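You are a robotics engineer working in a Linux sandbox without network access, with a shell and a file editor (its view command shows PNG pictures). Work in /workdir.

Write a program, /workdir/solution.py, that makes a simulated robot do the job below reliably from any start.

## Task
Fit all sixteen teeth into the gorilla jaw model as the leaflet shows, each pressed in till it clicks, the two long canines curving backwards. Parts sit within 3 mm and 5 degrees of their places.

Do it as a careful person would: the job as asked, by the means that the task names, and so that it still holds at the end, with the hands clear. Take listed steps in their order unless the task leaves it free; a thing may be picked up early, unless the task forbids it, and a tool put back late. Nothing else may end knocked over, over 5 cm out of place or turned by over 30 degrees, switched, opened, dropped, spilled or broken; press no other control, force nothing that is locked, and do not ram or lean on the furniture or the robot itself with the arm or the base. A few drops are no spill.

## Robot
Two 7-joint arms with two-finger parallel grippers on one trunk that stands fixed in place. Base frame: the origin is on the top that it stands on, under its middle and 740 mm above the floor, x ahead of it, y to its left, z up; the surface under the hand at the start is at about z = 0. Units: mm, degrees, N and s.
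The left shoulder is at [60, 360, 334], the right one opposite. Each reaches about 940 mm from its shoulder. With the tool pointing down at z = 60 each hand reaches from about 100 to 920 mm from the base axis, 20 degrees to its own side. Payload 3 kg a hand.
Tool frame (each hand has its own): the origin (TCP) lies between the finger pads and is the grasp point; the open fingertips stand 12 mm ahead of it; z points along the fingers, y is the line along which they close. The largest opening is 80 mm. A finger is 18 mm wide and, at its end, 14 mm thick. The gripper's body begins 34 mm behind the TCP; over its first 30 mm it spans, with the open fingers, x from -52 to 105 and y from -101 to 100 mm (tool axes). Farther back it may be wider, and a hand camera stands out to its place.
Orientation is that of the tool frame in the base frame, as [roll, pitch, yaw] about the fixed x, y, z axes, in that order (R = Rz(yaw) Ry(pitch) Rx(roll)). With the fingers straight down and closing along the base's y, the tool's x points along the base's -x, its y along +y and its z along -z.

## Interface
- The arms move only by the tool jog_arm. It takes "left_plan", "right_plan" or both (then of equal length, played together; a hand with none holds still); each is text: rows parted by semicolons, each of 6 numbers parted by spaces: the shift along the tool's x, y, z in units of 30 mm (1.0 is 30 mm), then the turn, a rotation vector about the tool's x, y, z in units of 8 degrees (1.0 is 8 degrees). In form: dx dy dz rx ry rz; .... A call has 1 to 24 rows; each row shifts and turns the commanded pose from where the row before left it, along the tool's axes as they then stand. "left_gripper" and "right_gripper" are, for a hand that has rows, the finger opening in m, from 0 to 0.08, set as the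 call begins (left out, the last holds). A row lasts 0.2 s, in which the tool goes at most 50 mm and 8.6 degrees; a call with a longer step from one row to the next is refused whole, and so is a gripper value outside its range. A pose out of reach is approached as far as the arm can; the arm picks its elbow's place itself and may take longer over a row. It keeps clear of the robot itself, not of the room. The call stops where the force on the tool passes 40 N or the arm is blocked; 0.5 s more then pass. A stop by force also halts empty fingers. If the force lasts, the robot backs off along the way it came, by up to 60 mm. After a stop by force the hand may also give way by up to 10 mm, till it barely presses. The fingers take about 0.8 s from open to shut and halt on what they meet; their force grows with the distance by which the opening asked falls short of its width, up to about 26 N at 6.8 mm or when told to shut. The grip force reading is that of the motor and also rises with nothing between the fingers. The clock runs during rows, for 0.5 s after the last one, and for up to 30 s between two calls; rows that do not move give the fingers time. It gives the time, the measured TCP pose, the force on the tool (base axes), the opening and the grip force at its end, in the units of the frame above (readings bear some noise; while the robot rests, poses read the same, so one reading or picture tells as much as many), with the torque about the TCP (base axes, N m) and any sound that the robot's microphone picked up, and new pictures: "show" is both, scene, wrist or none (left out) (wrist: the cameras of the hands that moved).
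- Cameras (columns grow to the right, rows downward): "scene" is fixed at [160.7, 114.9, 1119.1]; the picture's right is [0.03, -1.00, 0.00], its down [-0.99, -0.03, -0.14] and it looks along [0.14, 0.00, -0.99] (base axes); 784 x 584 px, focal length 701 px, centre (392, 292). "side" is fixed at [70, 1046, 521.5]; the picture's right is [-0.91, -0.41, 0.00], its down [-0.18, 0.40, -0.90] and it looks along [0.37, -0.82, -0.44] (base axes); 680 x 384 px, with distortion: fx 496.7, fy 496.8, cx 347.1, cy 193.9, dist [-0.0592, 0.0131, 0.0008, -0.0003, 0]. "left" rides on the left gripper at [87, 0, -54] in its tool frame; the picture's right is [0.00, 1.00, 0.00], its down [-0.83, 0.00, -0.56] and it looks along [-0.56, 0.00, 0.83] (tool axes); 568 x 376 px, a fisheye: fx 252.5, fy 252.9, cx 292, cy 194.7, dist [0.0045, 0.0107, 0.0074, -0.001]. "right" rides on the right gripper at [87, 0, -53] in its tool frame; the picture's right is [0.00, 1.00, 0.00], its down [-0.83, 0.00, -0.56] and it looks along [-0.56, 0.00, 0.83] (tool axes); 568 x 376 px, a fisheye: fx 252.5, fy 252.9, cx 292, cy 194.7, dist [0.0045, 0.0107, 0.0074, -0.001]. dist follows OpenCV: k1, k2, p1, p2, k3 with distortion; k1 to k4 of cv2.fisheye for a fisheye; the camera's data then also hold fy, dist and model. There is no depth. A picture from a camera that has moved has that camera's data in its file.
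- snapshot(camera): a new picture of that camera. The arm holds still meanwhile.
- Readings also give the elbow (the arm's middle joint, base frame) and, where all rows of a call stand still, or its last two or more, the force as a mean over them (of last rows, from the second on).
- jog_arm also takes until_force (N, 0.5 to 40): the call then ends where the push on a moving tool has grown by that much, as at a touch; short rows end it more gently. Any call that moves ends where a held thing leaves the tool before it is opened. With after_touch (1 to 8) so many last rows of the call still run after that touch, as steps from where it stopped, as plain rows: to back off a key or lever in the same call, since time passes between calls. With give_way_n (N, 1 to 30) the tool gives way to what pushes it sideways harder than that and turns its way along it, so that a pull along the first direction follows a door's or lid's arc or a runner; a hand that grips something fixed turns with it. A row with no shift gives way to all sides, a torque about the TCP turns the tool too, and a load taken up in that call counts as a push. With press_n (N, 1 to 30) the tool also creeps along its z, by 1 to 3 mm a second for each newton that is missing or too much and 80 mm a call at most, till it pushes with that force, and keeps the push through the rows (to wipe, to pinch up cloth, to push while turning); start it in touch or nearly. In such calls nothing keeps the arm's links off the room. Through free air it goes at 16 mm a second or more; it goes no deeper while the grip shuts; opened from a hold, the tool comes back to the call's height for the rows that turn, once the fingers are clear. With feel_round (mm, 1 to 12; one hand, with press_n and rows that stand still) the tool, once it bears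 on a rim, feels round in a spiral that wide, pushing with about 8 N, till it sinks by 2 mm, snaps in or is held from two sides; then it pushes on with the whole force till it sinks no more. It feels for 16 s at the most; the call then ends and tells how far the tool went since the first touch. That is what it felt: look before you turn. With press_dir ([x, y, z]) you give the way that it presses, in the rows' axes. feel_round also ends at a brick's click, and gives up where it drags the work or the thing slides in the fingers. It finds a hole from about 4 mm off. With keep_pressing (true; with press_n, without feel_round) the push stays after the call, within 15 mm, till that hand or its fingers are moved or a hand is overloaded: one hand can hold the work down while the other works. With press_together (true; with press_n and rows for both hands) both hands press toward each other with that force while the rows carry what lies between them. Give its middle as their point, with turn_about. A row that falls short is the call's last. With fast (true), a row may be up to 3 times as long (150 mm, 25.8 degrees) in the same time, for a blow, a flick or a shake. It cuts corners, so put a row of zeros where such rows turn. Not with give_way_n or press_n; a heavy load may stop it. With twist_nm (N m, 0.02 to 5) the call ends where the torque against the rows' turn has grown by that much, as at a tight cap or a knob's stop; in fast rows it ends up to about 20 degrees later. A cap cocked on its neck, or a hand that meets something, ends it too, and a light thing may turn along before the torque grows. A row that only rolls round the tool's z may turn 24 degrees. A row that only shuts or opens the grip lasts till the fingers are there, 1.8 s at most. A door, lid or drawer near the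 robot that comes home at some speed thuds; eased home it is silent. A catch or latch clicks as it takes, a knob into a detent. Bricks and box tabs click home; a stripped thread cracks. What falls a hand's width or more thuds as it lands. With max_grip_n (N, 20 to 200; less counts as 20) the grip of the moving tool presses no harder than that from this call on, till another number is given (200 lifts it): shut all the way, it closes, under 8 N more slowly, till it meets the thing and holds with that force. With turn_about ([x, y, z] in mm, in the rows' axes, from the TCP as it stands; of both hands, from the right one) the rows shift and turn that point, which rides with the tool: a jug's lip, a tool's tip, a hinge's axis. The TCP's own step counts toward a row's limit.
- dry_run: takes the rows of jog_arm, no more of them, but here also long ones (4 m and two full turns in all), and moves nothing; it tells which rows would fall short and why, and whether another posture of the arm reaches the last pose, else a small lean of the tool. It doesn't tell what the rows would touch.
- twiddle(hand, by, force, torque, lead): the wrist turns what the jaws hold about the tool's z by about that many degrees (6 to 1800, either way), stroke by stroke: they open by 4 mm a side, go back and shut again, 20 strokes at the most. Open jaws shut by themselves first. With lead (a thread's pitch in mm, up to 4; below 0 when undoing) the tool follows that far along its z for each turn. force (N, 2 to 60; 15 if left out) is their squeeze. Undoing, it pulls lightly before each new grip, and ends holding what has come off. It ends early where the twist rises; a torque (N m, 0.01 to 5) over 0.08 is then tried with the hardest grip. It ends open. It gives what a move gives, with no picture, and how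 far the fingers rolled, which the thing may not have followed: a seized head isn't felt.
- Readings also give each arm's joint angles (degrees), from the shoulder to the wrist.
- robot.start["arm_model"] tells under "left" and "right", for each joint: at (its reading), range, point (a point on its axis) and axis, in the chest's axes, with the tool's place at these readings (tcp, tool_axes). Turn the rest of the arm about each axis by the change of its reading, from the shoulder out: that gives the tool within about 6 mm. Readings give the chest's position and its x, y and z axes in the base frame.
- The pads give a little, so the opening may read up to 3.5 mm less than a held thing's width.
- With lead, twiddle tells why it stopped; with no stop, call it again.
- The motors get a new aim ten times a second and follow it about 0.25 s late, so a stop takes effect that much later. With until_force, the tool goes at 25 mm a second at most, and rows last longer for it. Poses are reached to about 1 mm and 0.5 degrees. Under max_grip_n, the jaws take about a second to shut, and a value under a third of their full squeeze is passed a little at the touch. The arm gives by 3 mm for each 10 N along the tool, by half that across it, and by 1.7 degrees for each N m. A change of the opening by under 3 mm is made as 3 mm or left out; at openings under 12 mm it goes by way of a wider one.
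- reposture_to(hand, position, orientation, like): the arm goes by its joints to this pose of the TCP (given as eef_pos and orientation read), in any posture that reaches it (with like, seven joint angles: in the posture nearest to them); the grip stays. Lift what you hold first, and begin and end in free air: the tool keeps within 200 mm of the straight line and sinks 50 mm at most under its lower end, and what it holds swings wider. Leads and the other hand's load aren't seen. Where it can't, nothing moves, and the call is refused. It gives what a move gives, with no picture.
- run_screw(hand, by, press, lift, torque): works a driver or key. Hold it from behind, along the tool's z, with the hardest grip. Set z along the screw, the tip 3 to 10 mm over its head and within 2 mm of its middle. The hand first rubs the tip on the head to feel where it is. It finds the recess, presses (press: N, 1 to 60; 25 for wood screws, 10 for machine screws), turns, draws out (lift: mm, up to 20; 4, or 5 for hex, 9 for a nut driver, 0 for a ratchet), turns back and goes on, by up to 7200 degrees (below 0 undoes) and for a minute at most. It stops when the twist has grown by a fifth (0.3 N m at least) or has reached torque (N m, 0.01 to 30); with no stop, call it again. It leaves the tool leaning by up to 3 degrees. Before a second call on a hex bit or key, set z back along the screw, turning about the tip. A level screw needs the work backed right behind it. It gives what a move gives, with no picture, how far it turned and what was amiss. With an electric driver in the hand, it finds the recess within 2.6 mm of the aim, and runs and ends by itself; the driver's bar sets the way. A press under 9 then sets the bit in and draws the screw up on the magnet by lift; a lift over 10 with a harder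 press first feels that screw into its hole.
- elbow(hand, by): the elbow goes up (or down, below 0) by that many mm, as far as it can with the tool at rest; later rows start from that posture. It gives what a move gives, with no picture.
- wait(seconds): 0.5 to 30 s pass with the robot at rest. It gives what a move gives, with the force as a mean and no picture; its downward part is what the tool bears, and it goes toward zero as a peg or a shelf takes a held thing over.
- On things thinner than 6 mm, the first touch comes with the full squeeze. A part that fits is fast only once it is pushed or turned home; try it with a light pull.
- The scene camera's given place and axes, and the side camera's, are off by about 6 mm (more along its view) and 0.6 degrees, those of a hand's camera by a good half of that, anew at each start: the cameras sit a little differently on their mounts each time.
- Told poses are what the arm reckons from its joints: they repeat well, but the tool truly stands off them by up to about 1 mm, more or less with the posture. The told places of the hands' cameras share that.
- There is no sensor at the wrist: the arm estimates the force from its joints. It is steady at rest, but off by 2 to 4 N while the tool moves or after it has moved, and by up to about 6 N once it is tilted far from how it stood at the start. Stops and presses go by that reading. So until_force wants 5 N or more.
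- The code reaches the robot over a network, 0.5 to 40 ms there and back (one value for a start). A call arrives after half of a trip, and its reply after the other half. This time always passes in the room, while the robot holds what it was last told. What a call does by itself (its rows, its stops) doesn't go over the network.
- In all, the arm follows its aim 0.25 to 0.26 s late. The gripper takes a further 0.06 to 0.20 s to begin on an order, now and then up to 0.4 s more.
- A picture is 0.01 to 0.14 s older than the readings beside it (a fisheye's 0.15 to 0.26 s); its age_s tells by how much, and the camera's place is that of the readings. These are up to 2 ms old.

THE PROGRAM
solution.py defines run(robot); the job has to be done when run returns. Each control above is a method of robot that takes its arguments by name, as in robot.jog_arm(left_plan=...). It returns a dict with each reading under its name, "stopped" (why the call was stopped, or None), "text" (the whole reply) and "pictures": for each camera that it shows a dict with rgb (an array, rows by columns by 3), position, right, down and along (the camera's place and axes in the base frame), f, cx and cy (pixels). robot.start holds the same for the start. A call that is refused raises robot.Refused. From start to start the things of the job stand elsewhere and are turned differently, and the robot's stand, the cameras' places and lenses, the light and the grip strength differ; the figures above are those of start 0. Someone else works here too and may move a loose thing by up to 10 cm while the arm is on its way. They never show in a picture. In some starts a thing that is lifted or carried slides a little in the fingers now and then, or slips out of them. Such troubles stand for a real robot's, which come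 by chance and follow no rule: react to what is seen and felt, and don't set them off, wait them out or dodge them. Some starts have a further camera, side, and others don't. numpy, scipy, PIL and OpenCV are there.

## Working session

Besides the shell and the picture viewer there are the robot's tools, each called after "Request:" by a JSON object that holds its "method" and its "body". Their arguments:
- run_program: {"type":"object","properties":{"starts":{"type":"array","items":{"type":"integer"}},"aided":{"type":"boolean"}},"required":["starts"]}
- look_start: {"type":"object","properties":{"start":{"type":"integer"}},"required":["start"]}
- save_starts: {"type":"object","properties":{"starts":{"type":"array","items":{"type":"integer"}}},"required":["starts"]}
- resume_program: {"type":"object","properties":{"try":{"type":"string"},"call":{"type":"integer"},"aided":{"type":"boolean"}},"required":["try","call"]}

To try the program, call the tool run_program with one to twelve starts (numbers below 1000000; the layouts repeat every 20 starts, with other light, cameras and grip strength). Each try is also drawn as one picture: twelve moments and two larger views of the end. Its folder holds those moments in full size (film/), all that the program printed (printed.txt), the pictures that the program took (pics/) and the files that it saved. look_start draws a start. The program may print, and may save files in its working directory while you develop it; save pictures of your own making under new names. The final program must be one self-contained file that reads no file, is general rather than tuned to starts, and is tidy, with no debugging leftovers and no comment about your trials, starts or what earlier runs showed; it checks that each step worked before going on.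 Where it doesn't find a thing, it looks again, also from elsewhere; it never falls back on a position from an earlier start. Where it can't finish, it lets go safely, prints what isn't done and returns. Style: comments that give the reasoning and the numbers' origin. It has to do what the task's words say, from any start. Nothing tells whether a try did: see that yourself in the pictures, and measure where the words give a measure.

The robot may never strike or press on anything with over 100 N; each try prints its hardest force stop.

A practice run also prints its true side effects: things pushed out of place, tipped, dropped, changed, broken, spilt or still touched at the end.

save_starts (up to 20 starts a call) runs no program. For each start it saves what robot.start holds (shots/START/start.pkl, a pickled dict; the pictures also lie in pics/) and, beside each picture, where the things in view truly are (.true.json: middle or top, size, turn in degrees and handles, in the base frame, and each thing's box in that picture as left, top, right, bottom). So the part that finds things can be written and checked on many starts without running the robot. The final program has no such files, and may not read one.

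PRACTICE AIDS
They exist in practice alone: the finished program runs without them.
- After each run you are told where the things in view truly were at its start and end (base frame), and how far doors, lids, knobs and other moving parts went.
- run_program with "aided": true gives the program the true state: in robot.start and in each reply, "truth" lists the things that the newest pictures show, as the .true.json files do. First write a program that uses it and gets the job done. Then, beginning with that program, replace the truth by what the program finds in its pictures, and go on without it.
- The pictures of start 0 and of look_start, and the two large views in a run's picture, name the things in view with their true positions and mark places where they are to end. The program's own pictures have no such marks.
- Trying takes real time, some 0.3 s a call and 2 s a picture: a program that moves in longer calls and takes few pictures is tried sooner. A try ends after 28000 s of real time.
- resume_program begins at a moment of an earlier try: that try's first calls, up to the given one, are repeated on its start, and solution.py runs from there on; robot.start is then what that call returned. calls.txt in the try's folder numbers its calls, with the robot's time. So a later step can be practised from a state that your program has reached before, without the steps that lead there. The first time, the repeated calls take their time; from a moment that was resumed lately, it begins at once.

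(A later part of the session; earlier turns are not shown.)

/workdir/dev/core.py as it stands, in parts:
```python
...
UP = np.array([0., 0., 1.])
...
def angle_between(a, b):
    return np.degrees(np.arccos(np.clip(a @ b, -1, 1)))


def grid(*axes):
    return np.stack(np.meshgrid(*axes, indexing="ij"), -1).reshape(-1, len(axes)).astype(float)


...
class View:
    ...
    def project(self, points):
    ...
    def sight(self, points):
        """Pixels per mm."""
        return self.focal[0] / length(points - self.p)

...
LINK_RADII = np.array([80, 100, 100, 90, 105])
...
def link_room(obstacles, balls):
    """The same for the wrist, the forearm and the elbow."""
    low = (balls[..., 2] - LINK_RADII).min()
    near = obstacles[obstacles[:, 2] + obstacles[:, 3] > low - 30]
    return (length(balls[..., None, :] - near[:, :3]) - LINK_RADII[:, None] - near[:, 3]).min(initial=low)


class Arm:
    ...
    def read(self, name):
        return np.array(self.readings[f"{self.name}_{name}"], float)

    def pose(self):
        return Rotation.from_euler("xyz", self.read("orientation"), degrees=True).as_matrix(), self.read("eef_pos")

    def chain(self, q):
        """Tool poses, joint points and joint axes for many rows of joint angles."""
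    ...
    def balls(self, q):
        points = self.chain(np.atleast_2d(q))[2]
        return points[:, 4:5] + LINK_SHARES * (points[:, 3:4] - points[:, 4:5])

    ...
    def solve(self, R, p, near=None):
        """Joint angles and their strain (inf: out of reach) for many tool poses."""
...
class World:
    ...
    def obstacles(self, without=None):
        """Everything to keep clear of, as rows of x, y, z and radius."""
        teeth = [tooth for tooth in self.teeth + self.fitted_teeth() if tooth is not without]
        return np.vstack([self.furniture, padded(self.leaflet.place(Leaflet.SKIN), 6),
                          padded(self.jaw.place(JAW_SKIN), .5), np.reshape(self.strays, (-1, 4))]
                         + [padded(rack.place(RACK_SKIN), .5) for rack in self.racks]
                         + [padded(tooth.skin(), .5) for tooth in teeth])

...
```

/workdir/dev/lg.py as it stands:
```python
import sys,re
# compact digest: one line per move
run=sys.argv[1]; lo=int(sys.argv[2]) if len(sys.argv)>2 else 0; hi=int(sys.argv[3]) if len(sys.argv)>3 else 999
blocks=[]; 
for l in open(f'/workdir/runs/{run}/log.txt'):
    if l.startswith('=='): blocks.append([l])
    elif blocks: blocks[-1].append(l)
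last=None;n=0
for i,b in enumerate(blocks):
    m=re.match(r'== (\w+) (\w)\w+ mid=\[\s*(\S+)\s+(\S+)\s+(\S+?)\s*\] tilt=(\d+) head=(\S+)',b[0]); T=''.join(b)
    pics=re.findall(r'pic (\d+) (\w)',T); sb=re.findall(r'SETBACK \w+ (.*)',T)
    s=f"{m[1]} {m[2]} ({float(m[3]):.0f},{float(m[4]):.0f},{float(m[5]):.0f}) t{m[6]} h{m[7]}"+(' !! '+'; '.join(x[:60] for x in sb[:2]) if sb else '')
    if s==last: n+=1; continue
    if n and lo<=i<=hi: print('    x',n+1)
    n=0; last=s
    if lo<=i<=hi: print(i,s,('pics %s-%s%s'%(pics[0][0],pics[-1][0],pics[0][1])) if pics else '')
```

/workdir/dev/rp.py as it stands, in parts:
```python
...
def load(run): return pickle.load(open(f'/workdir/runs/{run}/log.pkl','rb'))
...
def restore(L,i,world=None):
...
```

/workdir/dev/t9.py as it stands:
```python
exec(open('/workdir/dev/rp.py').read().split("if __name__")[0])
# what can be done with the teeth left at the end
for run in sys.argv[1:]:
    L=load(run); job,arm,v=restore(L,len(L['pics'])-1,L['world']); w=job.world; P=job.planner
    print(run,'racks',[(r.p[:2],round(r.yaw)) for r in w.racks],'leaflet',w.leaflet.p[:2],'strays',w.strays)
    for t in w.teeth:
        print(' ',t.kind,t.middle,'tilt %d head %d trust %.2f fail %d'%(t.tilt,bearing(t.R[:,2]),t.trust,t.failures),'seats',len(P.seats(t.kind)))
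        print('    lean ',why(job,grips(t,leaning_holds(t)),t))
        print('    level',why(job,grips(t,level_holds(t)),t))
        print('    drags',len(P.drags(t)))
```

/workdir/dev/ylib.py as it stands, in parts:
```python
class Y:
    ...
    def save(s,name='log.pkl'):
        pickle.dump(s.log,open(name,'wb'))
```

Request:
{"method": "run_program", "body": {"starts": [13,14,15,16,17,18,19,23,27,28,32], "aided": true}}

```text
start 13: the program ran to its end; ended at 1603 s after 897 calls; force stops 0; side effects: none; picture: runs/019_start13/film.png
truly, at the start (base frame, mm): gorilla jaw model middle [386.0, -10.0, 47.0], turned -90.0 degrees; molar tooth middle [260.0, 323.0, 11.0], turned -140.0 degrees; incisor tooth middle [466.0, 100.0, 7.0], turned 59.0 degrees; canine tooth middle [351.0, 374.0, 11.0], turned 5.0 degrees; premolar tooth middle [237.0, 152.0, 10.0], turned 23.0 degrees; molar tooth middle [342.0, 105.0, 12.0], turned -147.0 degrees; incisor tooth middle [218.0, 246.0, 9.0], turned -64.0 degrees; molar tooth middle [440.0, 336.0, 12.0], turned -121.0 degrees; premolar tooth middle [484.0, 175.0, 10.0], turned 23.0 degrees; molar tooth middle [320.0, -132.0, 11.0], turned 64.0 degrees; premolar tooth middle [473.0, -399.0, 10.0], turned -43.0 degrees; incisor tooth middle [427.0, -144.0, 7.0], turned 21.0 degrees; molar tooth middle [247.0, -328.0, 11.0], turned 11.0 degrees; premolar tooth middle [430.0, -256.0, 10.0], turned 162.0 degrees; canine tooth middle [327.0, -452.0, 11.0], turned -171.0 degrees; molar tooth middle [281.0, -228.0, 11.0], turned 3.0 degrees
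truly, at the end (base frame, mm): gorilla jaw model middle [386.0, -10.0, 47.0], turned -90.0 degrees; molar tooth middle [438.0, 40.0, 52.0], turned -91.0 degrees; incisor tooth middle [289.0, -37.0, 55.0], turned -90.0 degrees; canine tooth middle [302.0, -59.0, 63.0], turned -92.0 degrees; premolar tooth middle [350.0, 40.0, 53.0], turned -89.0 degrees; molar tooth middle [377.0, 40.0, 52.0], turned -90.0 degrees; incisor tooth middle [287.0, -1.0, 55.0], turned -90.0 degrees; molar tooth middle [407.0, -60.0, 52.0], turned 90.0 degrees; premolar tooth middle [350.0, -60.0, 53.0], turned -90.0 degrees; molar tooth middle [438.0, -60.0, 52.0], turned 90.0 degrees; premolar tooth middle [328.0, 40.0, 53.0], turned -90.0 degrees; incisor tooth middle [289.0, 17.0, 55.0], turned 91.0 degrees; molar tooth middle [377.0, -60.0, 52.0], turned -90.0 degrees; premolar tooth middle [328.0, -60.0, 53.0], turned -91.0 degrees; canine tooth middle [302.0, 39.0, 63.0], turned -92.0 degrees; molar tooth middle [407.0, 40.0, 52.0], turned -90.0 degrees
Beginning anew: the canine isn't where it was.
Beginning anew: the canine isn't where it was.
Beginning anew: the left arm didn't get to its aim.
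All sixteen teeth have clicked home.
calls 897 pics 100 fitted 16 cpu 233

start 14: the program ran to its end; ended at 1385 s after 807 calls; force stops 0; side effects: none; picture: runs/019_start14/film.png
truly, at the start (base frame, mm): gorilla jaw model middle [376.0, -60.0, 47.0], turned -91.0 degrees; molar tooth middle [458.0, 146.0, 11.0], turned -87.0 degrees; incisor tooth middle [241.0, 256.0, 9.0], turned 14.0 degrees; canine tooth middle [464.0, 274.0, 11.0], turned -104.0 degrees; premolar tooth middle [254.0, 71.0, 10.0], turned -83.0 degrees; molar tooth middle [295.0, 196.0, 11.0], turned 59.0 degrees; incisor tooth middle [212.0, 226.0, 9.0], turned -45.0 degrees; molar tooth middle [431.0, 362.0, 12.0], turned 33.0 degrees; premolar tooth middle [470.0, 331.0, 10.0], turned -71.0 degrees; molar tooth middle [416.0, -199.0, 11.0], turned -51.0 degrees; premolar tooth middle [350.0, -443.0, 10.0], turned -94.0 degrees; incisor tooth middle [349.0, -491.0, 7.0], turned 81.0 degrees; molar tooth middle [233.0, -313.0, 11.0], turned -124.0 degrees; premolar tooth middle [230.0, -248.0, 10.0], turned 116.0 degrees; canine tooth middle [477.0, -392.0, 11.0], turned -38.0 degrees; molar tooth middle [479.0, -320.0, 11.0], turned -82.0 degrees
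truly, at the end (base frame, mm): gorilla jaw model middle [375.0, -60.0, 47.0], turned -91.0 degrees; molar tooth middle [426.0, -110.0, 52.0], turned -92.0 degrees; incisor tooth middle [276.0, -67.0, 55.0], turned -91.0 degrees; canine tooth middle [291.0, -108.0, 63.0], turned -92.0 degrees; premolar tooth middle [340.0, -9.0, 53.0], turned -90.0 degrees; molar tooth middle [367.0, -10.0, 52.0], turned -90.0 degrees; incisor tooth middle [277.0, -50.0, 55.0], turned -91.0 degrees; molar tooth middle [397.0, -10.0, 52.0], turned -91.0 degrees; premolar tooth middle [318.0, -9.0, 53.0], turned -90.0 degrees; molar tooth middle [365.0, -110.0, 52.0], turned 89.0 degrees; premolar tooth middle [339.0, -109.0, 53.0], turned -91.0 degrees; incisor tooth middle [279.0, -32.0, 55.0], turned 90.0 degrees; molar tooth middle [396.0, -110.0, 52.0], turned 89.0 degrees; premolar tooth middle [316.0, -109.0, 53.0], turned -92.0 degrees; canine tooth middle [292.0, -10.0, 63.0], turned -91.0 degrees; molar tooth middle [428.0, -10.0, 52.0], turned -91.0 degrees
Beginning anew: the incisor isn't where it was.
Beginning anew: the canine can't be brought anywhere as it is held.
All sixteen teeth have clicked home.
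calls 806 pics 96 fitted 16 cpu 165

start 15: the program ran to its end; ended at 1538 s after 847 calls; force stops 0; side effects: none; picture: runs/019_start15/film.png
truly, at the start (base frame, mm): gorilla jaw model middle [335.0, 87.0, 47.0], turned -84.0 degrees; molar tooth middle [503.0, 374.0, 11.0], turned -140.0 degrees; incisor tooth middle [356.0, 429.0, 9.0], turned -179.0 degrees; canine tooth middle [209.0, 309.0, 11.0], turned 72.0 degrees; premolar tooth middle [532.0, 98.0, 10.0], turned 28.0 degrees; molar tooth middle [504.0, 297.0, 12.0], turned -158.0 degrees; incisor tooth middle [512.0, 429.0, 9.0], turned 86.0 degrees; molar tooth middle [517.0, 237.0, 12.0], turned 98.0 degrees; premolar tooth middle [279.0, 241.0, 10.0], turned -161.0 degrees; molar tooth middle [506.0, -160.0, 11.0], turned 18.0 degrees; premolar tooth middle [295.0, -157.0, 10.0], turned -141.0 degrees; incisor tooth middle [460.0, -317.0, 7.0], turned -125.0 degrees; molar tooth middle [521.0, -278.0, 11.0], turned -27.0 degrees; premolar tooth middle [525.0, -77.0, 10.0], turned -149.0 degrees; canine tooth middle [237.0, -68.0, 11.0], turned 159.0 degrees; molar tooth middle [465.0, -73.0, 11.0], turned -117.0 degrees
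truly, at the end (base frame, mm): gorilla jaw model middle [335.0, 87.0, 47.0], turned -84.0 degrees; molar tooth middle [392.0, 43.0, 52.0], turned 96.0 degrees; incisor tooth middle [236.0, 103.0, 55.0], turned -84.0 degrees; canine tooth middle [257.0, 29.0, 63.0], turned -85.0 degrees; premolar tooth middle [282.0, 31.0, 53.0], turned 97.0 degrees; molar tooth middle [331.0, 36.0, 52.0], turned 95.0 degrees; incisor tooth middle [236.0, 85.0, 55.0], turned -84.0 degrees; molar tooth middle [361.0, 40.0, 52.0], turned 96.0 degrees; premolar tooth middle [272.0, 131.0, 53.0], turned 97.0 degrees; molar tooth middle [381.0, 142.0, 52.0], turned -85.0 degrees; premolar tooth middle [294.0, 133.0, 53.0], turned 96.0 degrees; incisor tooth middle [237.0, 68.0, 55.0], turned 98.0 degrees; molar tooth middle [351.0, 139.0, 52.0], turned -84.0 degrees; premolar tooth middle [305.0, 34.0, 53.0], turned -84.0 degrees; canine tooth middle [246.0, 127.0, 63.0], turned -84.0 degrees; molar tooth middle [320.0, 136.0, 52.0], turned -83.0 degrees
Beginning anew: from close by, there is no room to take the molar.
Beginning anew: the right arm didn't get to its aim.
Beginning anew: from close by, there is no room to take the incisor.
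Beginning anew: from close by, there is no room to take the incisor.
Beginning anew: from close by, there is no room to take the canine.
All sixteen teeth have clicked home.
calls 847 pics 101 fitted 16 cpu 226

start 16: the program ran to its end; ended at 1849 s after 967 calls; force stops 0; side effects: none; picture: runs/019_start16/film.png
truly, at the start (base frame, mm): gorilla jaw model middle [354.0, -12.0, 47.0], turned 91.0 degrees; molar tooth middle [449.0, 361.0, 11.0], turned -143.0 degrees; incisor tooth middle [496.0, 250.0, 7.0], turned 134.0 degrees; canine tooth middle [248.0, 351.0, 11.0], turned -147.0 degrees; premolar tooth middle [509.0, 284.0, 10.0], turned -42.0 degrees; molar tooth middle [451.0, 112.0, 12.0], turned -42.0 degrees; incisor tooth middle [180.0, 348.0, 9.0], turned -23.0 degrees; molar tooth middle [276.0, 158.0, 12.0], turned -137.0 degrees; premolar tooth middle [481.0, 174.0, 10.0], turned -95.0 degrees; molar tooth middle [335.0, -321.0, 11.0], turned 112.0 degrees; premolar tooth middle [535.0, -183.0, 10.0], turned 55.0 degrees; incisor tooth middle [472.0, -169.0, 7.0], turned -96.0 degrees; molar tooth middle [435.0, -413.0, 11.0], turned 96.0 degrees; premolar tooth middle [295.0, -371.0, 10.0], turned -27.0 degrees; canine tooth middle [291.0, -275.0, 11.0], turned 138.0 degrees; molar tooth middle [301.0, -180.0, 11.0], turned 108.0 degrees
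truly, at the end (base frame, mm): gorilla jaw model middle [354.0, -12.0, 47.0], turned 91.0 degrees; molar tooth middle [334.0, -62.0, 52.0], turned -89.0 degrees; incisor tooth middle [453.0, -19.0, 55.0], turned -89.0 degrees; canine tooth middle [439.0, -59.0, 63.0], turned 90.0 degrees; premolar tooth middle [411.0, 39.0, 53.0], turned -89.0 degrees; molar tooth middle [364.0, -62.0, 52.0], turned -89.0 degrees; incisor tooth middle [180.0, 348.0, 9.0], turned -23.0 degrees; molar tooth middle [362.0, 38.0, 52.0], turned -90.0 degrees; premolar tooth middle [389.0, 39.0, 53.0], turned -88.0 degrees; molar tooth middle [332.0, 37.0, 52.0], turned 90.0 degrees; premolar tooth middle [391.0, -61.0, 53.0], turned -89.0 degrees; incisor tooth middle [450.0, 17.0, 55.0], turned 91.0 degrees; molar tooth middle [301.0, 37.0, 52.0], turned 91.0 degrees; premolar tooth middle [413.0, -61.0, 53.0], turned -89.0 degrees; canine tooth middle [437.0, 39.0, 63.0], turned 90.0 degrees; molar tooth middle [303.0, -63.0, 52.0], turned -89.0 degrees
Beginning anew: the tooth slipped out.
Beginning anew: the tooth slipped out.
Beginning anew: from close by, there is no room to take the incisor.
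Beginning anew: from close by, there is no room to take the incisor.
Not done: incisor.
calls 966 pics 118 fitted 15 cpu 347

start 17: the program ran to its end; ended at 1735 s after 932 calls; force stops 2, the hardest at 40 N; side effects: none; picture: runs/019_start17/film.png
truly, at the start (base frame, mm): gorilla jaw model middle [407.0, -4.0, 47.0], turned -92.0 degrees; molar tooth middle [312.0, 168.0, 11.0], turned 52.0 degrees; incisor tooth middle [295.0, 293.0, 9.0], turned -96.0 degrees; canine tooth middle [379.0, 371.0, 11.0], turned -144.0 degrees; premolar tooth middle [499.0, 200.0, 10.0], turned -152.0 degrees; molar tooth middle [377.0, 399.0, 12.0], turned -101.0 degrees; incisor tooth middle [380.0, 114.0, 9.0], turned 29.0 degrees; molar tooth middle [345.0, 358.0, 12.0], turned 26.0 degrees; premolar tooth middle [482.0, 267.0, 10.0], turned 4.0 degrees; molar tooth middle [501.0, -302.0, 11.0], turned -41.0 degrees; premolar tooth middle [329.0, -403.0, 10.0], turned 66.0 degrees; incisor tooth middle [327.0, -290.0, 7.0], turned -123.0 degrees; molar tooth middle [252.0, -149.0, 11.0], turned 156.0 degrees; premolar tooth middle [522.0, -211.0, 10.0], turned 123.0 degrees; canine tooth middle [253.0, -199.0, 11.0], turned 120.0 degrees; molar tooth middle [480.0, -134.0, 11.0], turned -5.0 degrees
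truly, at the end (base frame, mm): gorilla jaw model middle [407.0, -4.0, 47.0], turned -92.0 degrees; molar tooth middle [460.0, 44.0, 52.0], turned -92.0 degrees; incisor tooth middle [308.0, -10.0, 55.0], turned -93.0 degrees; canine tooth middle [321.0, -50.0, 63.0], turned -91.0 degrees; premolar tooth middle [347.0, -52.0, 53.0], turned -92.0 degrees; molar tooth middle [457.0, -56.0, 52.0], turned 88.0 degrees; incisor tooth middle [308.0, 8.0, 55.0], turned -92.0 degrees; molar tooth middle [399.0, 46.0, 52.0], turned -92.0 degrees; premolar tooth middle [373.0, 47.0, 53.0], turned -91.0 degrees; molar tooth middle [396.0, -54.0, 52.0], turned -93.0 degrees; premolar tooth middle [350.0, 48.0, 53.0], turned -92.0 degrees; incisor tooth middle [309.0, -28.0, 55.0], turned 89.0 degrees; molar tooth middle [427.0, -55.0, 52.0], turned 88.0 degrees; premolar tooth middle [370.0, -53.0, 53.0], turned -92.0 degrees; canine tooth middle [324.0, 48.0, 63.0], turned -91.0 degrees; molar tooth middle [430.0, 45.0, 52.0], turned -92.0 degrees
All sixteen teeth have clicked home.
calls 931 pics 104 fitted 16 cpu 282

start 18: the program ran to its end; ended at 1594 s after 893 calls; force stops 0; side effects: none; picture: runs/019_start18/film.png
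truly, at the start (base frame, mm): gorilla jaw model middle [373.0, 40.0, 47.0], turned -90.0 degrees; molar tooth middle [340.0, 464.0, 11.0], turned 0.0 degrees; incisor tooth middle [440.0, 271.0, 9.0], turned 24.0 degrees; canine tooth middle [505.0, 384.0, 11.0], turned 66.0 degrees; premolar tooth middle [290.0, 277.0, 10.0], turned -178.0 degrees; molar tooth middle [433.0, 221.0, 12.0], turned 44.0 degrees; incisor tooth middle [440.0, 193.0, 9.0], turned -54.0 degrees; molar tooth middle [315.0, 416.0, 12.0], turned 136.0 degrees; premolar tooth middle [255.0, 195.0, 10.0], turned -107.0 degrees; molar tooth middle [485.0, -245.0, 11.0], turned -126.0 degrees; premolar tooth middle [418.0, -384.0, 10.0], turned -153.0 degrees; incisor tooth middle [273.0, -88.0, 7.0], turned -16.0 degrees; molar tooth middle [270.0, -326.0, 11.0], turned 104.0 degrees; premolar tooth middle [439.0, -307.0, 10.0], turned -58.0 degrees; canine tooth middle [463.0, -107.0, 11.0], turned -14.0 degrees; molar tooth middle [227.0, -144.0, 11.0], turned 117.0 degrees
truly, at the end (base frame, mm): gorilla jaw model middle [373.0, 40.0, 47.0], turned -90.0 degrees; molar tooth middle [394.0, 90.0, 52.0], turned -90.0 degrees; incisor tooth middle [276.0, 14.0, 55.0], turned -89.0 degrees; canine tooth middle [289.0, -8.0, 63.0], turned -89.0 degrees; premolar tooth middle [314.0, -9.0, 53.0], turned 89.0 degrees; molar tooth middle [364.0, 90.0, 52.0], turned 90.0 degrees; incisor tooth middle [274.0, 50.0, 55.0], turned 93.0 degrees; molar tooth middle [394.0, -10.0, 52.0], turned 90.0 degrees; premolar tooth middle [315.0, 91.0, 53.0], turned 89.0 degrees; molar tooth middle [425.0, 90.0, 52.0], turned -92.0 degrees; premolar tooth middle [337.0, 90.0, 53.0], turned 90.0 degrees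; incisor tooth middle [274.0, 32.0, 55.0], turned 89.0 degrees; molar tooth middle [363.0, -10.0, 52.0], turned 90.0 degrees; premolar tooth middle [337.0, -10.0, 53.0], turned 89.0 degrees; canine tooth middle [289.0, 90.0, 63.0], turned -88.0 degrees; molar tooth middle [424.0, -10.0, 52.0], turned 90.0 degrees
Beginning anew: the molar isn't where it was.
Beginning anew: the fingers missed the incisor.
All sixteen teeth have clicked home.
calls 891 pics 99 fitted 16 cpu 213

start 19: the program ran to its end; ended at 1730 s after 960 calls; force stops 0; side effects: none; picture: runs/019_start19/film.png
truly, at the start (base frame, mm): gorilla jaw model middle [297.0, -22.0, 47.0], turned -83.0 degrees; molar tooth middle [389.0, 417.0, 11.0], turned -161.0 degrees; incisor tooth middle [358.0, 91.0, 9.0], turned 114.0 degrees; canine tooth middle [266.0, 241.0, 11.0], turned 84.0 degrees; premolar tooth middle [499.0, -76.0, 10.0], turned -97.0 degrees; molar tooth middle [295.0, 156.0, 12.0], turned 91.0 degrees; incisor tooth middle [469.0, 392.0, 9.0], turned -41.0 degrees; molar tooth middle [471.0, 159.0, 13.0], turned -113.0 degrees; premolar tooth middle [406.0, 372.0, 10.0], turned -8.0 degrees; molar tooth middle [275.0, -298.0, 11.0], turned 78.0 degrees; premolar tooth middle [280.0, -201.0, 10.0], turned -17.0 degrees; incisor tooth middle [462.0, -414.0, 7.0], turned 164.0 degrees; molar tooth middle [511.0, -30.0, 11.0], turned 87.0 degrees; premolar tooth middle [391.0, -404.0, 10.0], turned -33.0 degrees; canine tooth middle [467.0, -286.0, 11.0], turned -97.0 degrees; molar tooth middle [490.0, -162.0, 11.0], turned 108.0 degrees
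truly, at the end (base frame, mm): gorilla jaw model middle [297.0, -21.0, 47.0], turned -83.0 degrees; molar tooth middle [312.0, 31.0, 52.0], turned -83.0 degrees; incisor tooth middle [204.0, -60.0, 55.0], turned 98.0 degrees; canine tooth middle [207.0, 17.0, 63.0], turned -84.0 degrees; premolar tooth middle [268.0, -76.0, 53.0], turned -83.0 degrees; molar tooth middle [294.0, -72.0, 52.0], turned 98.0 degrees; incisor tooth middle [200.0, -43.0, 55.0], turned 98.0 degrees; molar tooth middle [324.0, -68.0, 52.0], turned 96.0 degrees; premolar tooth middle [233.0, 21.0, 53.0], turned 97.0 degrees; molar tooth middle [281.0, 27.0, 52.0], turned -83.0 degrees; premolar tooth middle [245.0, -78.0, 53.0], turned -83.0 degrees; incisor tooth middle [197.0, -7.0, 55.0], turned 99.0 degrees; molar tooth middle [342.0, 35.0, 52.0], turned -84.0 degrees; premolar tooth middle [255.0, 24.0, 53.0], turned 98.0 degrees; canine tooth middle [220.0, -81.0, 63.0], turned -84.0 degrees; molar tooth middle [354.0, -64.0, 52.0], turned 97.0 degrees
Beginning anew: from close by, there is no room to take the molar.
Beginning anew: from close by, there is no room to take the incisor.
All sixteen teeth have clicked home.
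calls 958 pics 106 fitted 16 cpu 268

start 23: the program ran to its end; ended at 1647 s after 891 calls; force stops 0; side effects: none; picture: runs/019_start23/film.png
truly, at the start (base frame, mm): gorilla jaw model middle [379.0, 145.0, 47.0], turned -82.0 degrees; molar tooth middle [310.0, 297.0, 11.0], turned -34.0 degrees; incisor tooth middle [457.0, 534.0, 7.0], turned -95.0 degrees; canine tooth middle [343.0, 437.0, 11.0], turned 120.0 degrees; premolar tooth middle [482.0, 348.0, 10.0], turned -171.0 degrees; molar tooth middle [518.0, 402.0, 12.0], turned 10.0 degrees; incisor tooth middle [323.0, 383.0, 7.0], turned -75.0 degrees; molar tooth middle [486.0, 428.0, 12.0], turned -88.0 degrees; premolar tooth middle [435.0, 520.0, 10.0], turned 30.0 degrees; molar tooth middle [381.0, -253.0, 11.0], turned -152.0 degrees; premolar tooth middle [528.0, 0.0, 10.0], turned 74.0 degrees; incisor tooth middle [478.0, -198.0, 7.0], turned 106.0 degrees; molar tooth middle [477.0, -32.0, 11.0], turned -171.0 degrees; premolar tooth middle [328.0, -274.0, 10.0], turned 96.0 degrees; canine tooth middle [304.0, -166.0, 11.0], turned -50.0 degrees; molar tooth middle [490.0, -96.0, 11.0], turned -82.0 degrees
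truly, at the end (base frame, mm): gorilla jaw model middle [380.0, 145.0, 47.0], turned -82.0 degrees; molar tooth middle [408.0, 99.0, 52.0], turned -82.0 degrees; incisor tooth middle [288.0, 105.0, 55.0], turned -82.0 degrees; canine tooth middle [289.0, 182.0, 63.0], turned -84.0 degrees; premolar tooth middle [329.0, 87.0, 53.0], turned -83.0 degrees; molar tooth middle [424.0, 202.0, 52.0], turned -83.0 degrees; incisor tooth middle [280.0, 158.0, 55.0], turned 98.0 degrees; molar tooth middle [378.0, 94.0, 52.0], turned -82.0 degrees; premolar tooth middle [315.0, 186.0, 53.0], turned -83.0 degrees; molar tooth middle [393.0, 198.0, 52.0], turned -83.0 degrees; premolar tooth middle [337.0, 190.0, 53.0], turned -83.0 degrees; incisor tooth middle [280.0, 140.0, 55.0], turned 99.0 degrees; molar tooth middle [438.0, 103.0, 52.0], turned 99.0 degrees; premolar tooth middle [352.0, 91.0, 53.0], turned 99.0 degrees; canine tooth middle [304.0, 85.0, 63.0], turned -84.0 degrees; molar tooth middle [363.0, 193.0, 52.0], turned -82.0 degrees
All sixteen teeth have clicked home.
calls 891 pics 100 fitted 16 cpu 250

start 27: the program did not end by itself; ended at 520 s after 294 calls; force stops 0; side effects: none; picture: runs/019_start27/film.png
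truly, at the start (base frame, mm): gorilla jaw model middle [310.0, 11.0, 47.0], turned 88.0 degrees; molar tooth middle [250.0, 265.0, 11.0], turned 159.0 degrees; incisor tooth middle [512.0, 158.0, 9.0], turned 152.0 degrees; canine tooth middle [459.0, 453.0, 11.0], turned 113.0 degrees; premolar tooth middle [418.0, 141.0, 10.0], turned -101.0 degrees; molar tooth middle [277.0, 387.0, 12.0], turned 46.0 degrees; incisor tooth middle [450.0, 317.0, 7.0], turned 59.0 degrees; molar tooth middle [475.0, 308.0, 12.0], turned 127.0 degrees; premolar tooth middle [271.0, 189.0, 10.0], turned 146.0 degrees; molar tooth middle [380.0, -352.0, 11.0], turned 159.0 degrees; premolar tooth middle [435.0, -222.0, 10.0], turned -151.0 degrees; incisor tooth middle [446.0, -364.0, 7.0], turned -99.0 degrees; molar tooth middle [266.0, -363.0, 11.0], turned -33.0 degrees; premolar tooth middle [471.0, -272.0, 10.0], turned 160.0 degrees; canine tooth middle [325.0, -407.0, 11.0], turned 123.0 degrees; molar tooth middle [261.0, -222.0, 11.0], turned -176.0 degrees
truly, at the end (base frame, mm): gorilla jaw model middle [310.0, 12.0, 47.0], turned 88.0 degrees; molar tooth middle [250.0, 265.0, 11.0], turned 159.0 degrees; incisor tooth middle [512.0, 158.0, 9.0], turned 152.0 degrees; canine tooth middle [459.0, 453.0, 11.0], turned 113.0 degrees; premolar tooth middle [418.0, 141.0, 10.0], turned -101.0 degrees; molar tooth middle [318.0, -39.0, 52.0], turned -93.0 degrees; incisor tooth middle [450.0, 317.0, 7.0], turned 61.0 degrees; molar tooth middle [287.0, -38.0, 52.0], turned -92.0 degrees; premolar tooth middle [271.0, 189.0, 10.0], turned 146.0 degrees; molar tooth middle [260.0, 63.0, 52.0], turned 88.0 degrees; premolar tooth middle [435.0, -222.0, 10.0], turned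 -151.0 degrees; incisor tooth middle [446.0, -364.0, 7.0], turned -99.0 degrees; molar tooth middle [291.0, 62.0, 52.0], turned 88.0 degrees; premolar tooth middle [471.0, -272.0, 10.0], turned 160.0 degrees; canine tooth middle [325.0, -407.0, 11.0], turned 123.0 degrees; molar tooth middle [257.0, -37.0, 52.0], turned -91.0 degrees
Beginning anew: from close by, there is no room to take the molar.

start 28: the program ran to its end; ended at 1660 s after 912 calls; force stops 0; side effects: none; picture: runs/019_start28/film.png
truly, at the start (base frame, mm): gorilla jaw model middle [373.0, 140.0, 47.0], turned -90.0 degrees; molar tooth middle [328.0, 551.0, 11.0], turned -46.0 degrees; incisor tooth middle [277.0, 429.0, 9.0], turned -115.0 degrees; canine tooth middle [295.0, 288.0, 11.0], turned 151.0 degrees; premolar tooth middle [239.0, 288.0, 10.0], turned 104.0 degrees; molar tooth middle [432.0, 512.0, 12.0], turned -152.0 degrees; incisor tooth middle [512.0, 293.0, 9.0], turned 174.0 degrees; molar tooth middle [294.0, 481.0, 11.0], turned 57.0 degrees; premolar tooth middle [434.0, 349.0, 10.0], turned 125.0 degrees; molar tooth middle [357.0, 12.0, 11.0], turned 130.0 degrees; premolar tooth middle [270.0, -166.0, 10.0], turned 173.0 degrees; incisor tooth middle [473.0, -180.0, 7.0], turned 59.0 degrees; molar tooth middle [475.0, -130.0, 11.0], turned 17.0 degrees; premolar tooth middle [282.0, -10.0, 10.0], turned 96.0 degrees; canine tooth middle [384.0, -87.0, 39.0], turned 6.0 degrees; molar tooth middle [377.0, -248.0, 11.0], turned 114.0 degrees
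truly, at the end (base frame, mm): gorilla jaw model middle [373.0, 140.0, 47.0], turned -90.0 degrees; molar tooth middle [394.0, 90.0, 52.0], turned 90.0 degrees; incisor tooth middle [276.0, 167.0, 55.0], turned 88.0 degrees; canine tooth middle [289.0, 190.0, 63.0], turned -91.0 degrees; premolar tooth middle [338.0, 191.0, 53.0], turned -90.0 degrees; molar tooth middle [364.0, 90.0, 52.0], turned 90.0 degrees; incisor tooth middle [274.0, 132.0, 55.0], turned -90.0 degrees; molar tooth middle [364.0, 190.0, 52.0], turned -89.0 degrees; premolar tooth middle [337.0, 91.0, 53.0], turned -91.0 degrees; molar tooth middle [395.0, 190.0, 52.0], turned -91.0 degrees; premolar tooth middle [315.0, 91.0, 53.0], turned -90.0 degrees; incisor tooth middle [276.0, 114.0, 55.0], turned 92.0 degrees; molar tooth middle [425.0, 190.0, 52.0], turned -91.0 degrees; premolar tooth middle [315.0, 191.0, 53.0], turned -90.0 degrees; canine tooth middle [289.0, 92.0, 63.0], turned -89.0 degrees; molar tooth middle [425.0, 90.0, 52.0], turned 91.0 degrees
Beginning anew: the right arm didn't get to its aim.
All sixteen teeth have clicked home.
calls 912 pics 101 fitted 16 cpu 253

start 32: the program ran to its end; ended at 1786 s after 1006 calls; force stops 0; side effects: none; picture: runs/019_start32/film.png
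truly, at the start (base frame, mm): gorilla jaw model middle [263.0, 69.0, 47.0], turned -91.0 degrees; molar tooth middle [457.0, 341.0, 11.0], turned 143.0 degrees; incisor tooth middle [438.0, 428.0, 9.0], turned -54.0 degrees; canine tooth middle [386.0, 211.0, 11.0], turned -6.0 degrees; premolar tooth middle [445.0, 480.0, 10.0], turned 38.0 degrees; molar tooth middle [252.0, 355.0, 12.0], turned 13.0 degrees; incisor tooth middle [269.0, 447.0, 9.0], turned 86.0 degrees; molar tooth middle [258.0, 315.0, 12.0], turned -152.0 degrees; premolar tooth middle [430.0, 220.0, 10.0], turned -21.0 degrees; molar tooth middle [251.0, -101.0, 11.0], turned -129.0 degrees; premolar tooth middle [316.0, -307.0, 10.0], turned -26.0 degrees; incisor tooth middle [472.0, -130.0, 7.0], turned -115.0 degrees; molar tooth middle [473.0, -182.0, 11.0], turned 111.0 degrees; premolar tooth middle [371.0, -265.0, 10.0], turned 45.0 degrees; canine tooth middle [399.0, -365.0, 11.0], turned -80.0 degrees; molar tooth middle [448.0, -58.0, 11.0], turned 86.0 degrees
truly, at the end (base frame, mm): gorilla jaw model middle [264.0, 69.0, 47.0], turned -91.0 degrees; molar tooth middle [315.0, 18.0, 52.0], turned 88.0 degrees; incisor tooth middle [166.0, 43.0, 55.0], turned 89.0 degrees; canine tooth middle [180.0, 119.0, 63.0], turned -90.0 degrees; premolar tooth middle [228.0, 119.0, 53.0], turned -91.0 degrees; molar tooth middle [254.0, 19.0, 52.0], turned 88.0 degrees; incisor tooth middle [165.0, 79.0, 55.0], turned -92.0 degrees; molar tooth middle [255.0, 119.0, 52.0], turned 90.0 degrees; premolar tooth middle [206.0, 120.0, 53.0], turned -90.0 degrees; molar tooth middle [285.0, 119.0, 52.0], turned -91.0 degrees; premolar tooth middle [227.0, 19.0, 53.0], turned -91.0 degrees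; incisor tooth middle [164.0, 61.0, 55.0], turned -91.0 degrees; molar tooth middle [316.0, 118.0, 52.0], turned -91.0 degrees; premolar tooth middle [205.0, 20.0, 53.0], turned -91.0 degrees; canine tooth middle [179.0, 21.0, 63.0], turned -91.0 degrees; molar tooth middle [284.0, 19.0, 52.0], turned 88.0 degrees
Beginning anew: the tooth slipped out.
Beginning anew: the tooth slipped out.
All sixteen teeth have clicked home.
calls 1005 pics 107 fitted 16 cpu 242
```

```bash
cd /workdir; ls -la runs/019_start27; tail -22 runs/019_start27/log.txt | cut -c1-220; tail -3 runs/019_start27/calls.txt; cat runs/019_start27/printed.txt; free -m
```

```text
total 1568
drwxr-xr-x  4 agent agent    4096 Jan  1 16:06 .
drwxr-xr-x 51 agent agent    4096 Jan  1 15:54 ..
-rw-r--r--  1 agent agent    6115 Jan  1  1970 calls.txt
drwxr-xr-x  2 agent agent    4096 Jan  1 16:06 film
-rw-r--r--  1 agent agent 1449739 Jan  1  1970 film.png
-rw-r--r--  1 agent agent   14655 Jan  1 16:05 log.txt
drwxr-xr-x  2 agent agent    4096 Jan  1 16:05 pics
-rw-r--r--  1 agent agent      67 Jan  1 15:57 printed.txt
-rw-r--r--  1 agent agent  107873 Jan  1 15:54 solution.py
  refresh Rack True [ 0.7 -0.5 -0.4] -0.14
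  bring right p=[325.3 227.9  44.3] lean=20 slack=4.0 w=29.1 cost=3.2 drop=6.3 hole=(-75,26)
   [272] jog_arm right p=[325.8 228.3  80. ] F=[-1.2  0.2  0.3] gap=28.1 heard=None stop=None
   [273] jog_arm right p=[325.1 228.2  44.4] F=[ 0.2 -1.   0.8] gap=28.1 heard=None stop=None
   [274] jog_arm right p=[325.1 228.2  44.4] F=[ 0.4 -1.   1. ] gap=37.0 heard=None stop=None
== fit molar mid=[324.2 227.5  34.1] tilt=0 head=0 floor=0.0 trust=0.50 fail=3 t=489 cpu=89
   [278] pic 40 right
  refresh Rack True [-0.8  0.2  0.4] 0.13
  took molar mid=[323.5 227.4  34.4] tilt=0 head=96 floor=0.0 trust=1.75 fail=3 right p=[323.5 227.5  42.9] lean=0 slack=5.5 w=26.0 cost=1.5 drop=0.0 gap 24.6  | err=[-0.5 -0.6  0.3] true m tilt=0
   [285] pic 41 right
  in hand: shift [-0.   0.5  0.3] turn [-0.5 -0.3 -0.1] support 0.83  | err=[ 0.8  0.  -0.2] true m tilt=0
  refresh Jaw True [-0.4 -0.2 -0.1] -0.13
  bring right p=[290.4  62.4  67.1] lean=1 slack=3.5 w=26.0 cost=0.6 drop=0.0 hole=(50,22)
   [286] jog_arm right p=[290.7  62.4 108.7] F=[ 0.  -0.5 -0.2] gap=24.6 heard=None stop=None
   [287] jog_arm right p=[290.6  62.2  70.1] F=[ 0.5 -1.5 -0.2] gap=24.6 heard=None stop=None
   [288] jog_arm right p=[290.6  62.3  68.2] F=[-0.1 -1.2  0.6] gap=24.6 heard=None stop=None
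   [289] jog_arm right p=[290.7  62.3  68.1] F=[-0.8 -2.8  5. ] gap=24.6 heard=None stop=None
   [290] jog_arm right p=[290.8  62.3  68. ] F=[-1.8 -4.7 10.4] gap=24.6 heard=None stop=None
   [291] jog_arm right p=[291.   62.3  67.9] F=[-2.7 -6.5 15.3] gap=24.6 heard=None stop=None
   [292] jog_arm right p=[291.   62.   66.8] F=[-2.4 -7.3 18.2] gap=24.6 heard=snap stop=None
   [293] jog_arm right p=[291.   62.   66.8] F=[-1.1 -2.6  3.5] gap=24.6 heard=None stop=None
   [294] jog_arm right p=[290.9  62.   66. ] F=[-0.2 -0.3  0.3] gap=32.7 heard=None stop=None
292 517.3 s jog_arm
293 518.0 s jog_arm
294 519.7 s jog_arm
Beginning anew: from close by, there is no room to take the molar.
               total        used        free      shared  buff/cache   available
Mem:            3984         302        3747          13         116        3681
Swap:              0           0           0
```

```bash
cd /workdir; grep -n -B9 -A4 "stop=.*40" runs/019_start17/log.txt | cut -c1-260 | head -50; for s in 13 15 28; do grep -B3 "SETBACK.*didn't get" runs/019_start$s/log.txt | cut -c1-240; done
```

```text
507-== drag canine mid=[382.9 370.8  12.3] tilt=95 head=-173 floor=0.0 trust=1.57 fail=1 t=1532 cpu=251
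508-   [839] jog_arm right p=[331.2  48.  144.6] F=[-0.1 -1.7 -1.2] gap=30.6 heard=None stop=None
509-   [840] reposture_to right p=[377.3 233.3 153.9] F=[-1.3 -1.3  1.6] gap=30.6 heard=None stop=None
510-   [841] reposture_to right p=[387.2 376.4 144.7] F=[-1.5 -0.5  0.5] gap=30.6 heard=None stop=None
511-   [842] jog_arm right p=[387.5 376.   87.6] F=[-0.6 -0.3  2.4] gap=80.0 heard=None stop=None
512-   [843] pic 94 right
513-  refresh Rack True [ 0.3 -0.2 -0.2] -0.12
514-   [844] jog_arm right p=[387.9 379.5  87.3] F=[-0.5 -0.4  0.9] gap=0.0 heard=None stop=None
515-   [845] jog_arm right p=[388.6 380.2  38.3] F=[-0.7 -2.   8.1] gap=0.0 heard=None stop=None
516:   [846] jog_arm right p=[411.4 403.5  14.8] F=[ 0.4 -1.1  2.4] gap=0.0 heard=None stop=stopped in row 19 (right hand): the force on the tool passed its limit at 40 N (the readings are from after the stop); the commanded pose is now the measured one
517-   [847] jog_arm right p=[411.6 403.2  44.9] F=[-0.6 -0.5 -0.2] gap=0.0 heard=None stop=None
518-   [855] pic 95 left
519-  refresh Rack True [-1.3 -0.3  0.4] 0.10
520-== drag canine mid=[376.8 367.1  12.1] tilt=104 head=-177 floor=0.0 trust=0.95 fail=1 t=1580 cpu=265
521-   [856] reposture_to left p=[380.6 619.5 329.6] F=[ 0.1  0.1 -0.5] gap=79.6 heard=None stop=None
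522-   [857] reposture_to right p=[ 626.  -399.3  319.7] F=[ 0.1 -1.9 -0.1] gap=0.0 heard=None stop=None
523-   [858] reposture_to right p=[661.3   4.9 253.5] F=[ 0.9 -0.8  1.4] gap=0.0 heard=None stop=None
524-   [859] reposture_to right p=[383.  371.3 144.8] F=[ 0.2 -1.1  2. ] gap=0.0 heard=None stop=None
525-   [860] jog_arm right p=[383.4 372.   87.2] F=[-0.9 -0.1  0.9] gap=79.6 heard=None stop=None
526-   [861] pic 96 right
527-  refresh Rack True [ 0.8  0.3 -0.6] -0.09
528-   [862] jog_arm right p=[383.7 374.8  87.7] F=[ 1.1 -0.3  0.5] gap=0.0 heard=None stop=None
529-   [863] jog_arm right p=[384.9 375.9  39.1] F=[ 0.2 -1.   8. ] gap=0.0 heard=None stop=None
530:   [864] jog_arm right p=[398.2 399.6  14.9] F=[-1.6 -1.4  1.6] gap=0.1 heard=None stop=stopped in row 16 (right hand): the force on the tool passed its limit at 40 N (the readings are from after the stop); the commanded pose is now the measured one
531-   [865] jog_arm right p=[398.4 399.8  44.1] F=[ 1.3 -0.7  0.3] gap=0.0 heard=None stop=None
532-   [871] pic 97 left
533-  refresh Rack True [-0.5 -0.6 -0. ] 0.28
534-== shift canine mid=[370.9 367.9  12.1] tilt=96 head=174 floor=0.0 trust=0.98 fail=1 t=1625 cpu=276
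   [775] pic 88 left
  refresh Rack True [0.7 0.9 0.9] 0.38
   [777] jog_arm left p=[340.6 381.3  37.4] F=[-2.1  1.2  3.9] gap=32.7 heard=None stop=stopped in row 2 (left hand): the force on the tool changed by as much as was asked; the commanded pose now lies on the row's line, as far along as the 
!! SETBACK advance the left arm didn't get to its aim
== stand_up molar mid=[ 620.  -300.    13.4] tilt=75 head=10 floor=0.0 trust=0.50 fail=3 t=508 cpu=85
   [289] pic 41 right
   [291] jog_arm right p=[ 623.1 -298.8   29.7] F=[-1.4  1.5  0.3] gap=40.0 heard=None stop=stopped in row 2 (right hand): the arm was blocked (forearm on something outside); the commanded pose is now the measured one
!! SETBACK advance the right arm didn't get to its aim
  refresh Jaw True [-1.3  0.  -0.3] -0.05
  refresh Rack True [-0.6 -0.5 -1. ] 0.22
   [835] jog_arm right p=[306.1 275.9  37.5] F=[ 0.  -2.6  1.6] gap=30.1 heard=None stop=stopped in row 2 (right hand): the force on the tool changed by as much as was asked; the commanded pose now lies on the row's line, as far along as th
!! SETBACK advance the right arm didn't get to its aim
```

```bash
cd /workdir; python dev/lg.py 019_start16 | tail -22; python dev/t9.py 019_start16; cat > dev/t10.py <<'EOF'
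exec(open('/workdir/dev/rp.py').read().split("if __name__")[0])
L=load('019_start15'); job,arm,v=restore(L,41); w=job.world
q=arm.read('joint angles'); R,p=arm.pose(); print(q,p,'lean',angle_between(-R[:,2],UP)); 
p2=np.array([623.1,-298.8,29.7]); q2=arm.solve(R[None],p2[None],q[None])[0]; print(q2,arm.balls(q2)[0], arm.chain(q2)[2][0,6]); print('edge',w.edge,w.leaflet.p, link_room(w.obstacles(),arm.balls(q2)))
ims=[]
job,arm,v=restore(L,0); s=1.3
im=np.clip(cv2.resize(v.rgb,None,fx=s,fy=s),0,255)
for b,r in zip(job.arms[1].balls(q2)[0][:3],LINK_RADII):
    u=v.project(b)*s; cv2.circle(im,(int(u[0]),int(u[1])),int(r*v.sight(b)*s),(255,0,0),1)
for z,c in ((0,(255,255,0)),(130,(0,255,255))):
    for u in v.project(grid([w.edge],np.arange(-700,700,20),[z]))*s: cv2.circle(im,(int(u[0]),int(u[1])),1,c,-1)
geo.save('/workdir/v/o.png',im)
EOF
python dev/t10.py; ls runs/019_start15/film
```

```text
25 stand_up p (590,-360,10) t79 h-34 pics 63-64r
26 fit p (430,222,34) t0 h0 pics 65-66r
27 shift p (293,-375,11) t79 h-116 pics 67-67r
28 stand_up p (380,-480,11) t79 h-26 pics 68-69r
29 fit p (430,222,34) t0 h0 pics 70-72r
30 stand_up i (482,-415,8) t86 h150 !! from close by, there is no room to take the incisor pics 73-73r
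31 stand_up i (492,252,8) t86 h156 !! from close by, there is no room to take the incisor pics 74-74r
32 shift i (473,-166,7) t85 h63 pics 75-75r
33 stand_up i (590,-480,7) t85 h3 pics 76-77r
34 fit i (427,-192,34) t0 h0 pics 78-79l
35 shift i (482,-416,8) t88 h150 pics 80-80r
36 stand_up i (500,-450,8) t88 h-30 pics 81-82r
37 fit i (426,-192,34) t0 h0 pics 83-84r
38 shift i (494,252,8) t87 h157 pics 85-85l
39 stand_up i (560,300,8) t87 h67 pics 86-87l
40 fit i (436,269,34) t0 h0 !! no move; no arm can look there pics 88-106r
41 shift c (252,352,12) t97 h-175 pics 107-107r
42 stand_up c (260,240,12) t97 h-145 pics 108-109r
43 fit c (378,227,34) t0 h0 pics 110-111r
44 shift c (292,-279,12) t97 h110 pics 112-112l
45 stand_up c (260,-300,12) t97 h20 pics 113-114l
46 fit c (378,227,34) t0 h0 pics 115-117r
019_start16 racks [(array([407.1, 248.8]), 83), (array([ 407.3, -268.1]), 95)] leaflet [600.8  -5.6] strays []
  incisor [178.2 345.5   8.5] tilt 94 head -112 trust 1.38 fail 0 seats 8
    lean  n=14 room=0 (max -72.3)
    level n=828 room=46 (max 20.0) | l: ik 10 hover 0 high 0 strain 0 link 0 park 0 hand 0 | r: ik 40 hover 40 high 40 strain 40 link 40 park 38 hand 0
    drags 0
[ 7.2 53.1 -0.3 76.7 -1.9 95.2 -2.7] [ 622.8 -299.6   67.2] lean 45.00078539098614
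[[ 7.2 57.3 -0.4 74.9 -1.8 92.7 -2.6]] [[ 705.5 -280.8  238.2]
 [ 621.1 -291.   287.5]
 [ 536.8 -301.2  336.7]
 [ 452.4 -311.4  386. ]
 [ 368.1 -321.5  435.3]] [ 692.7 -286.7  100.5]
edge 813.178205620048 [598.2  76.    0. ] 55.50501898505814
00_0s.png
01_45s.png
02_93s.png
03_150s.png
04_238s.png
05_371s.png
06_512s.png
07_667s.png
08_824s.png
09_1015s.png
10_1255s.png
11_1538s.png
```

View /workdir/v/o.png

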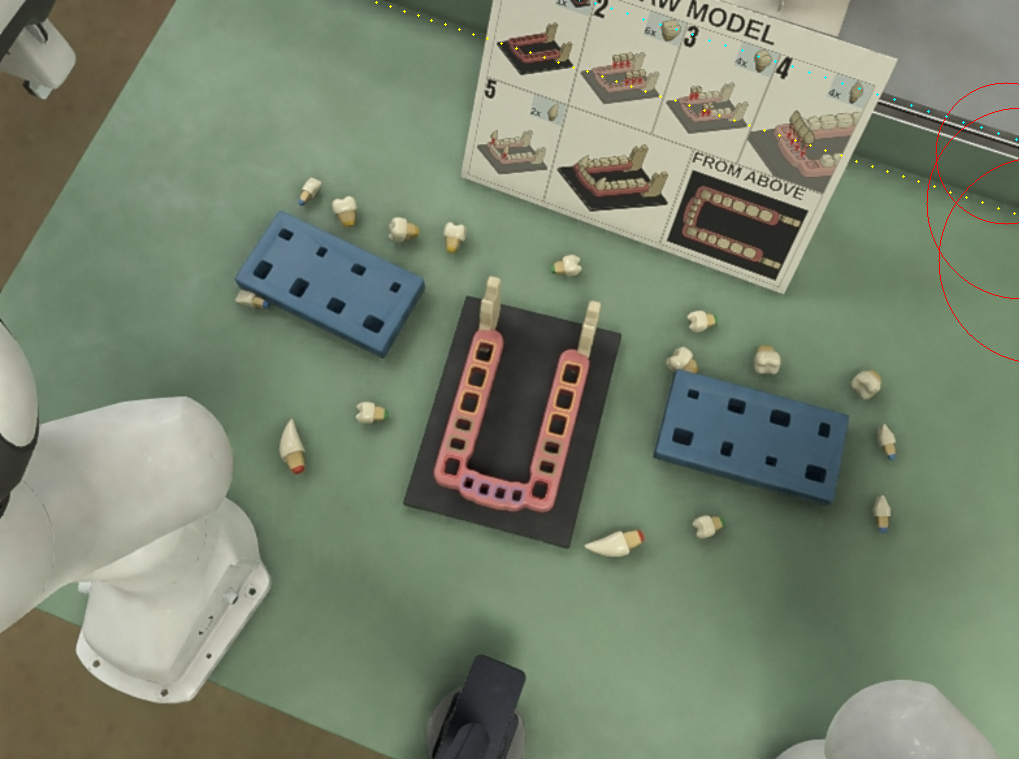

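View /workdir/runs/019_start15/film/06_512s.png

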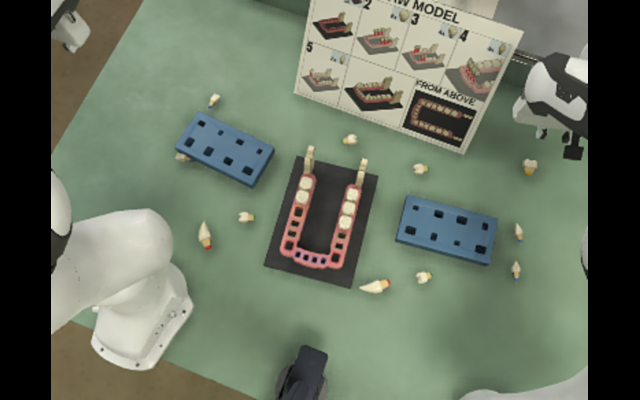

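```bash
cd /workdir; sed -n '286,293p' runs/019_start15/calls.txt; python - <<'EOF'
import pickle
L=pickle.load(open('/workdir/runs/019_start15/log.pkl','rb')); print(L['world']['leaflet'][:2]); 
for a in ('left','right'): print(a,L['start']['arm_model'][a]['axis'],L['start']['arm_model'][a]['at'])
EOF
```

```text
286 511.9 s jog_arm
287 513.7 s reposture_to
288 515.4 s jog_arm
289 515.5 s snapshot
290 518.0 s jog_arm
291 520.3 s jog_arm
292 524.7 s jog_arm
293 525.4 s reposture_to
(np.float64(-1.0), array([598.17820562,  76.01478232,   0.        ]))
left [[0.0, 0.0, -1.0], [-0.0649, 0.9979, 0.0], [0.2138, 0.0139, -0.9768], [-0.0581, 0.9983, 0.0015], [-0.8976, -0.0529, 0.4376], [-0.0586, 0.9983, 0.0004], [-0.0002, -0.0004, 1.0]] [-3.72, -12.37, 0.4, 128.32, 0.07, 64.04, -3.4]
right [[0.0, 0.0, 1.0], [-0.2949, 0.9555, 0.0], [0.0741, 0.0229, 0.997], [-0.3774, 0.926, 0.0068], [0.8209, 0.3379, -0.4604], [-0.3808, 0.9247, -0.0003], [0.0002, -0.0002, -1.0]] [17.15, 4.45, 5.04, 112.98, -0.46, 62.58, 22.36]
```

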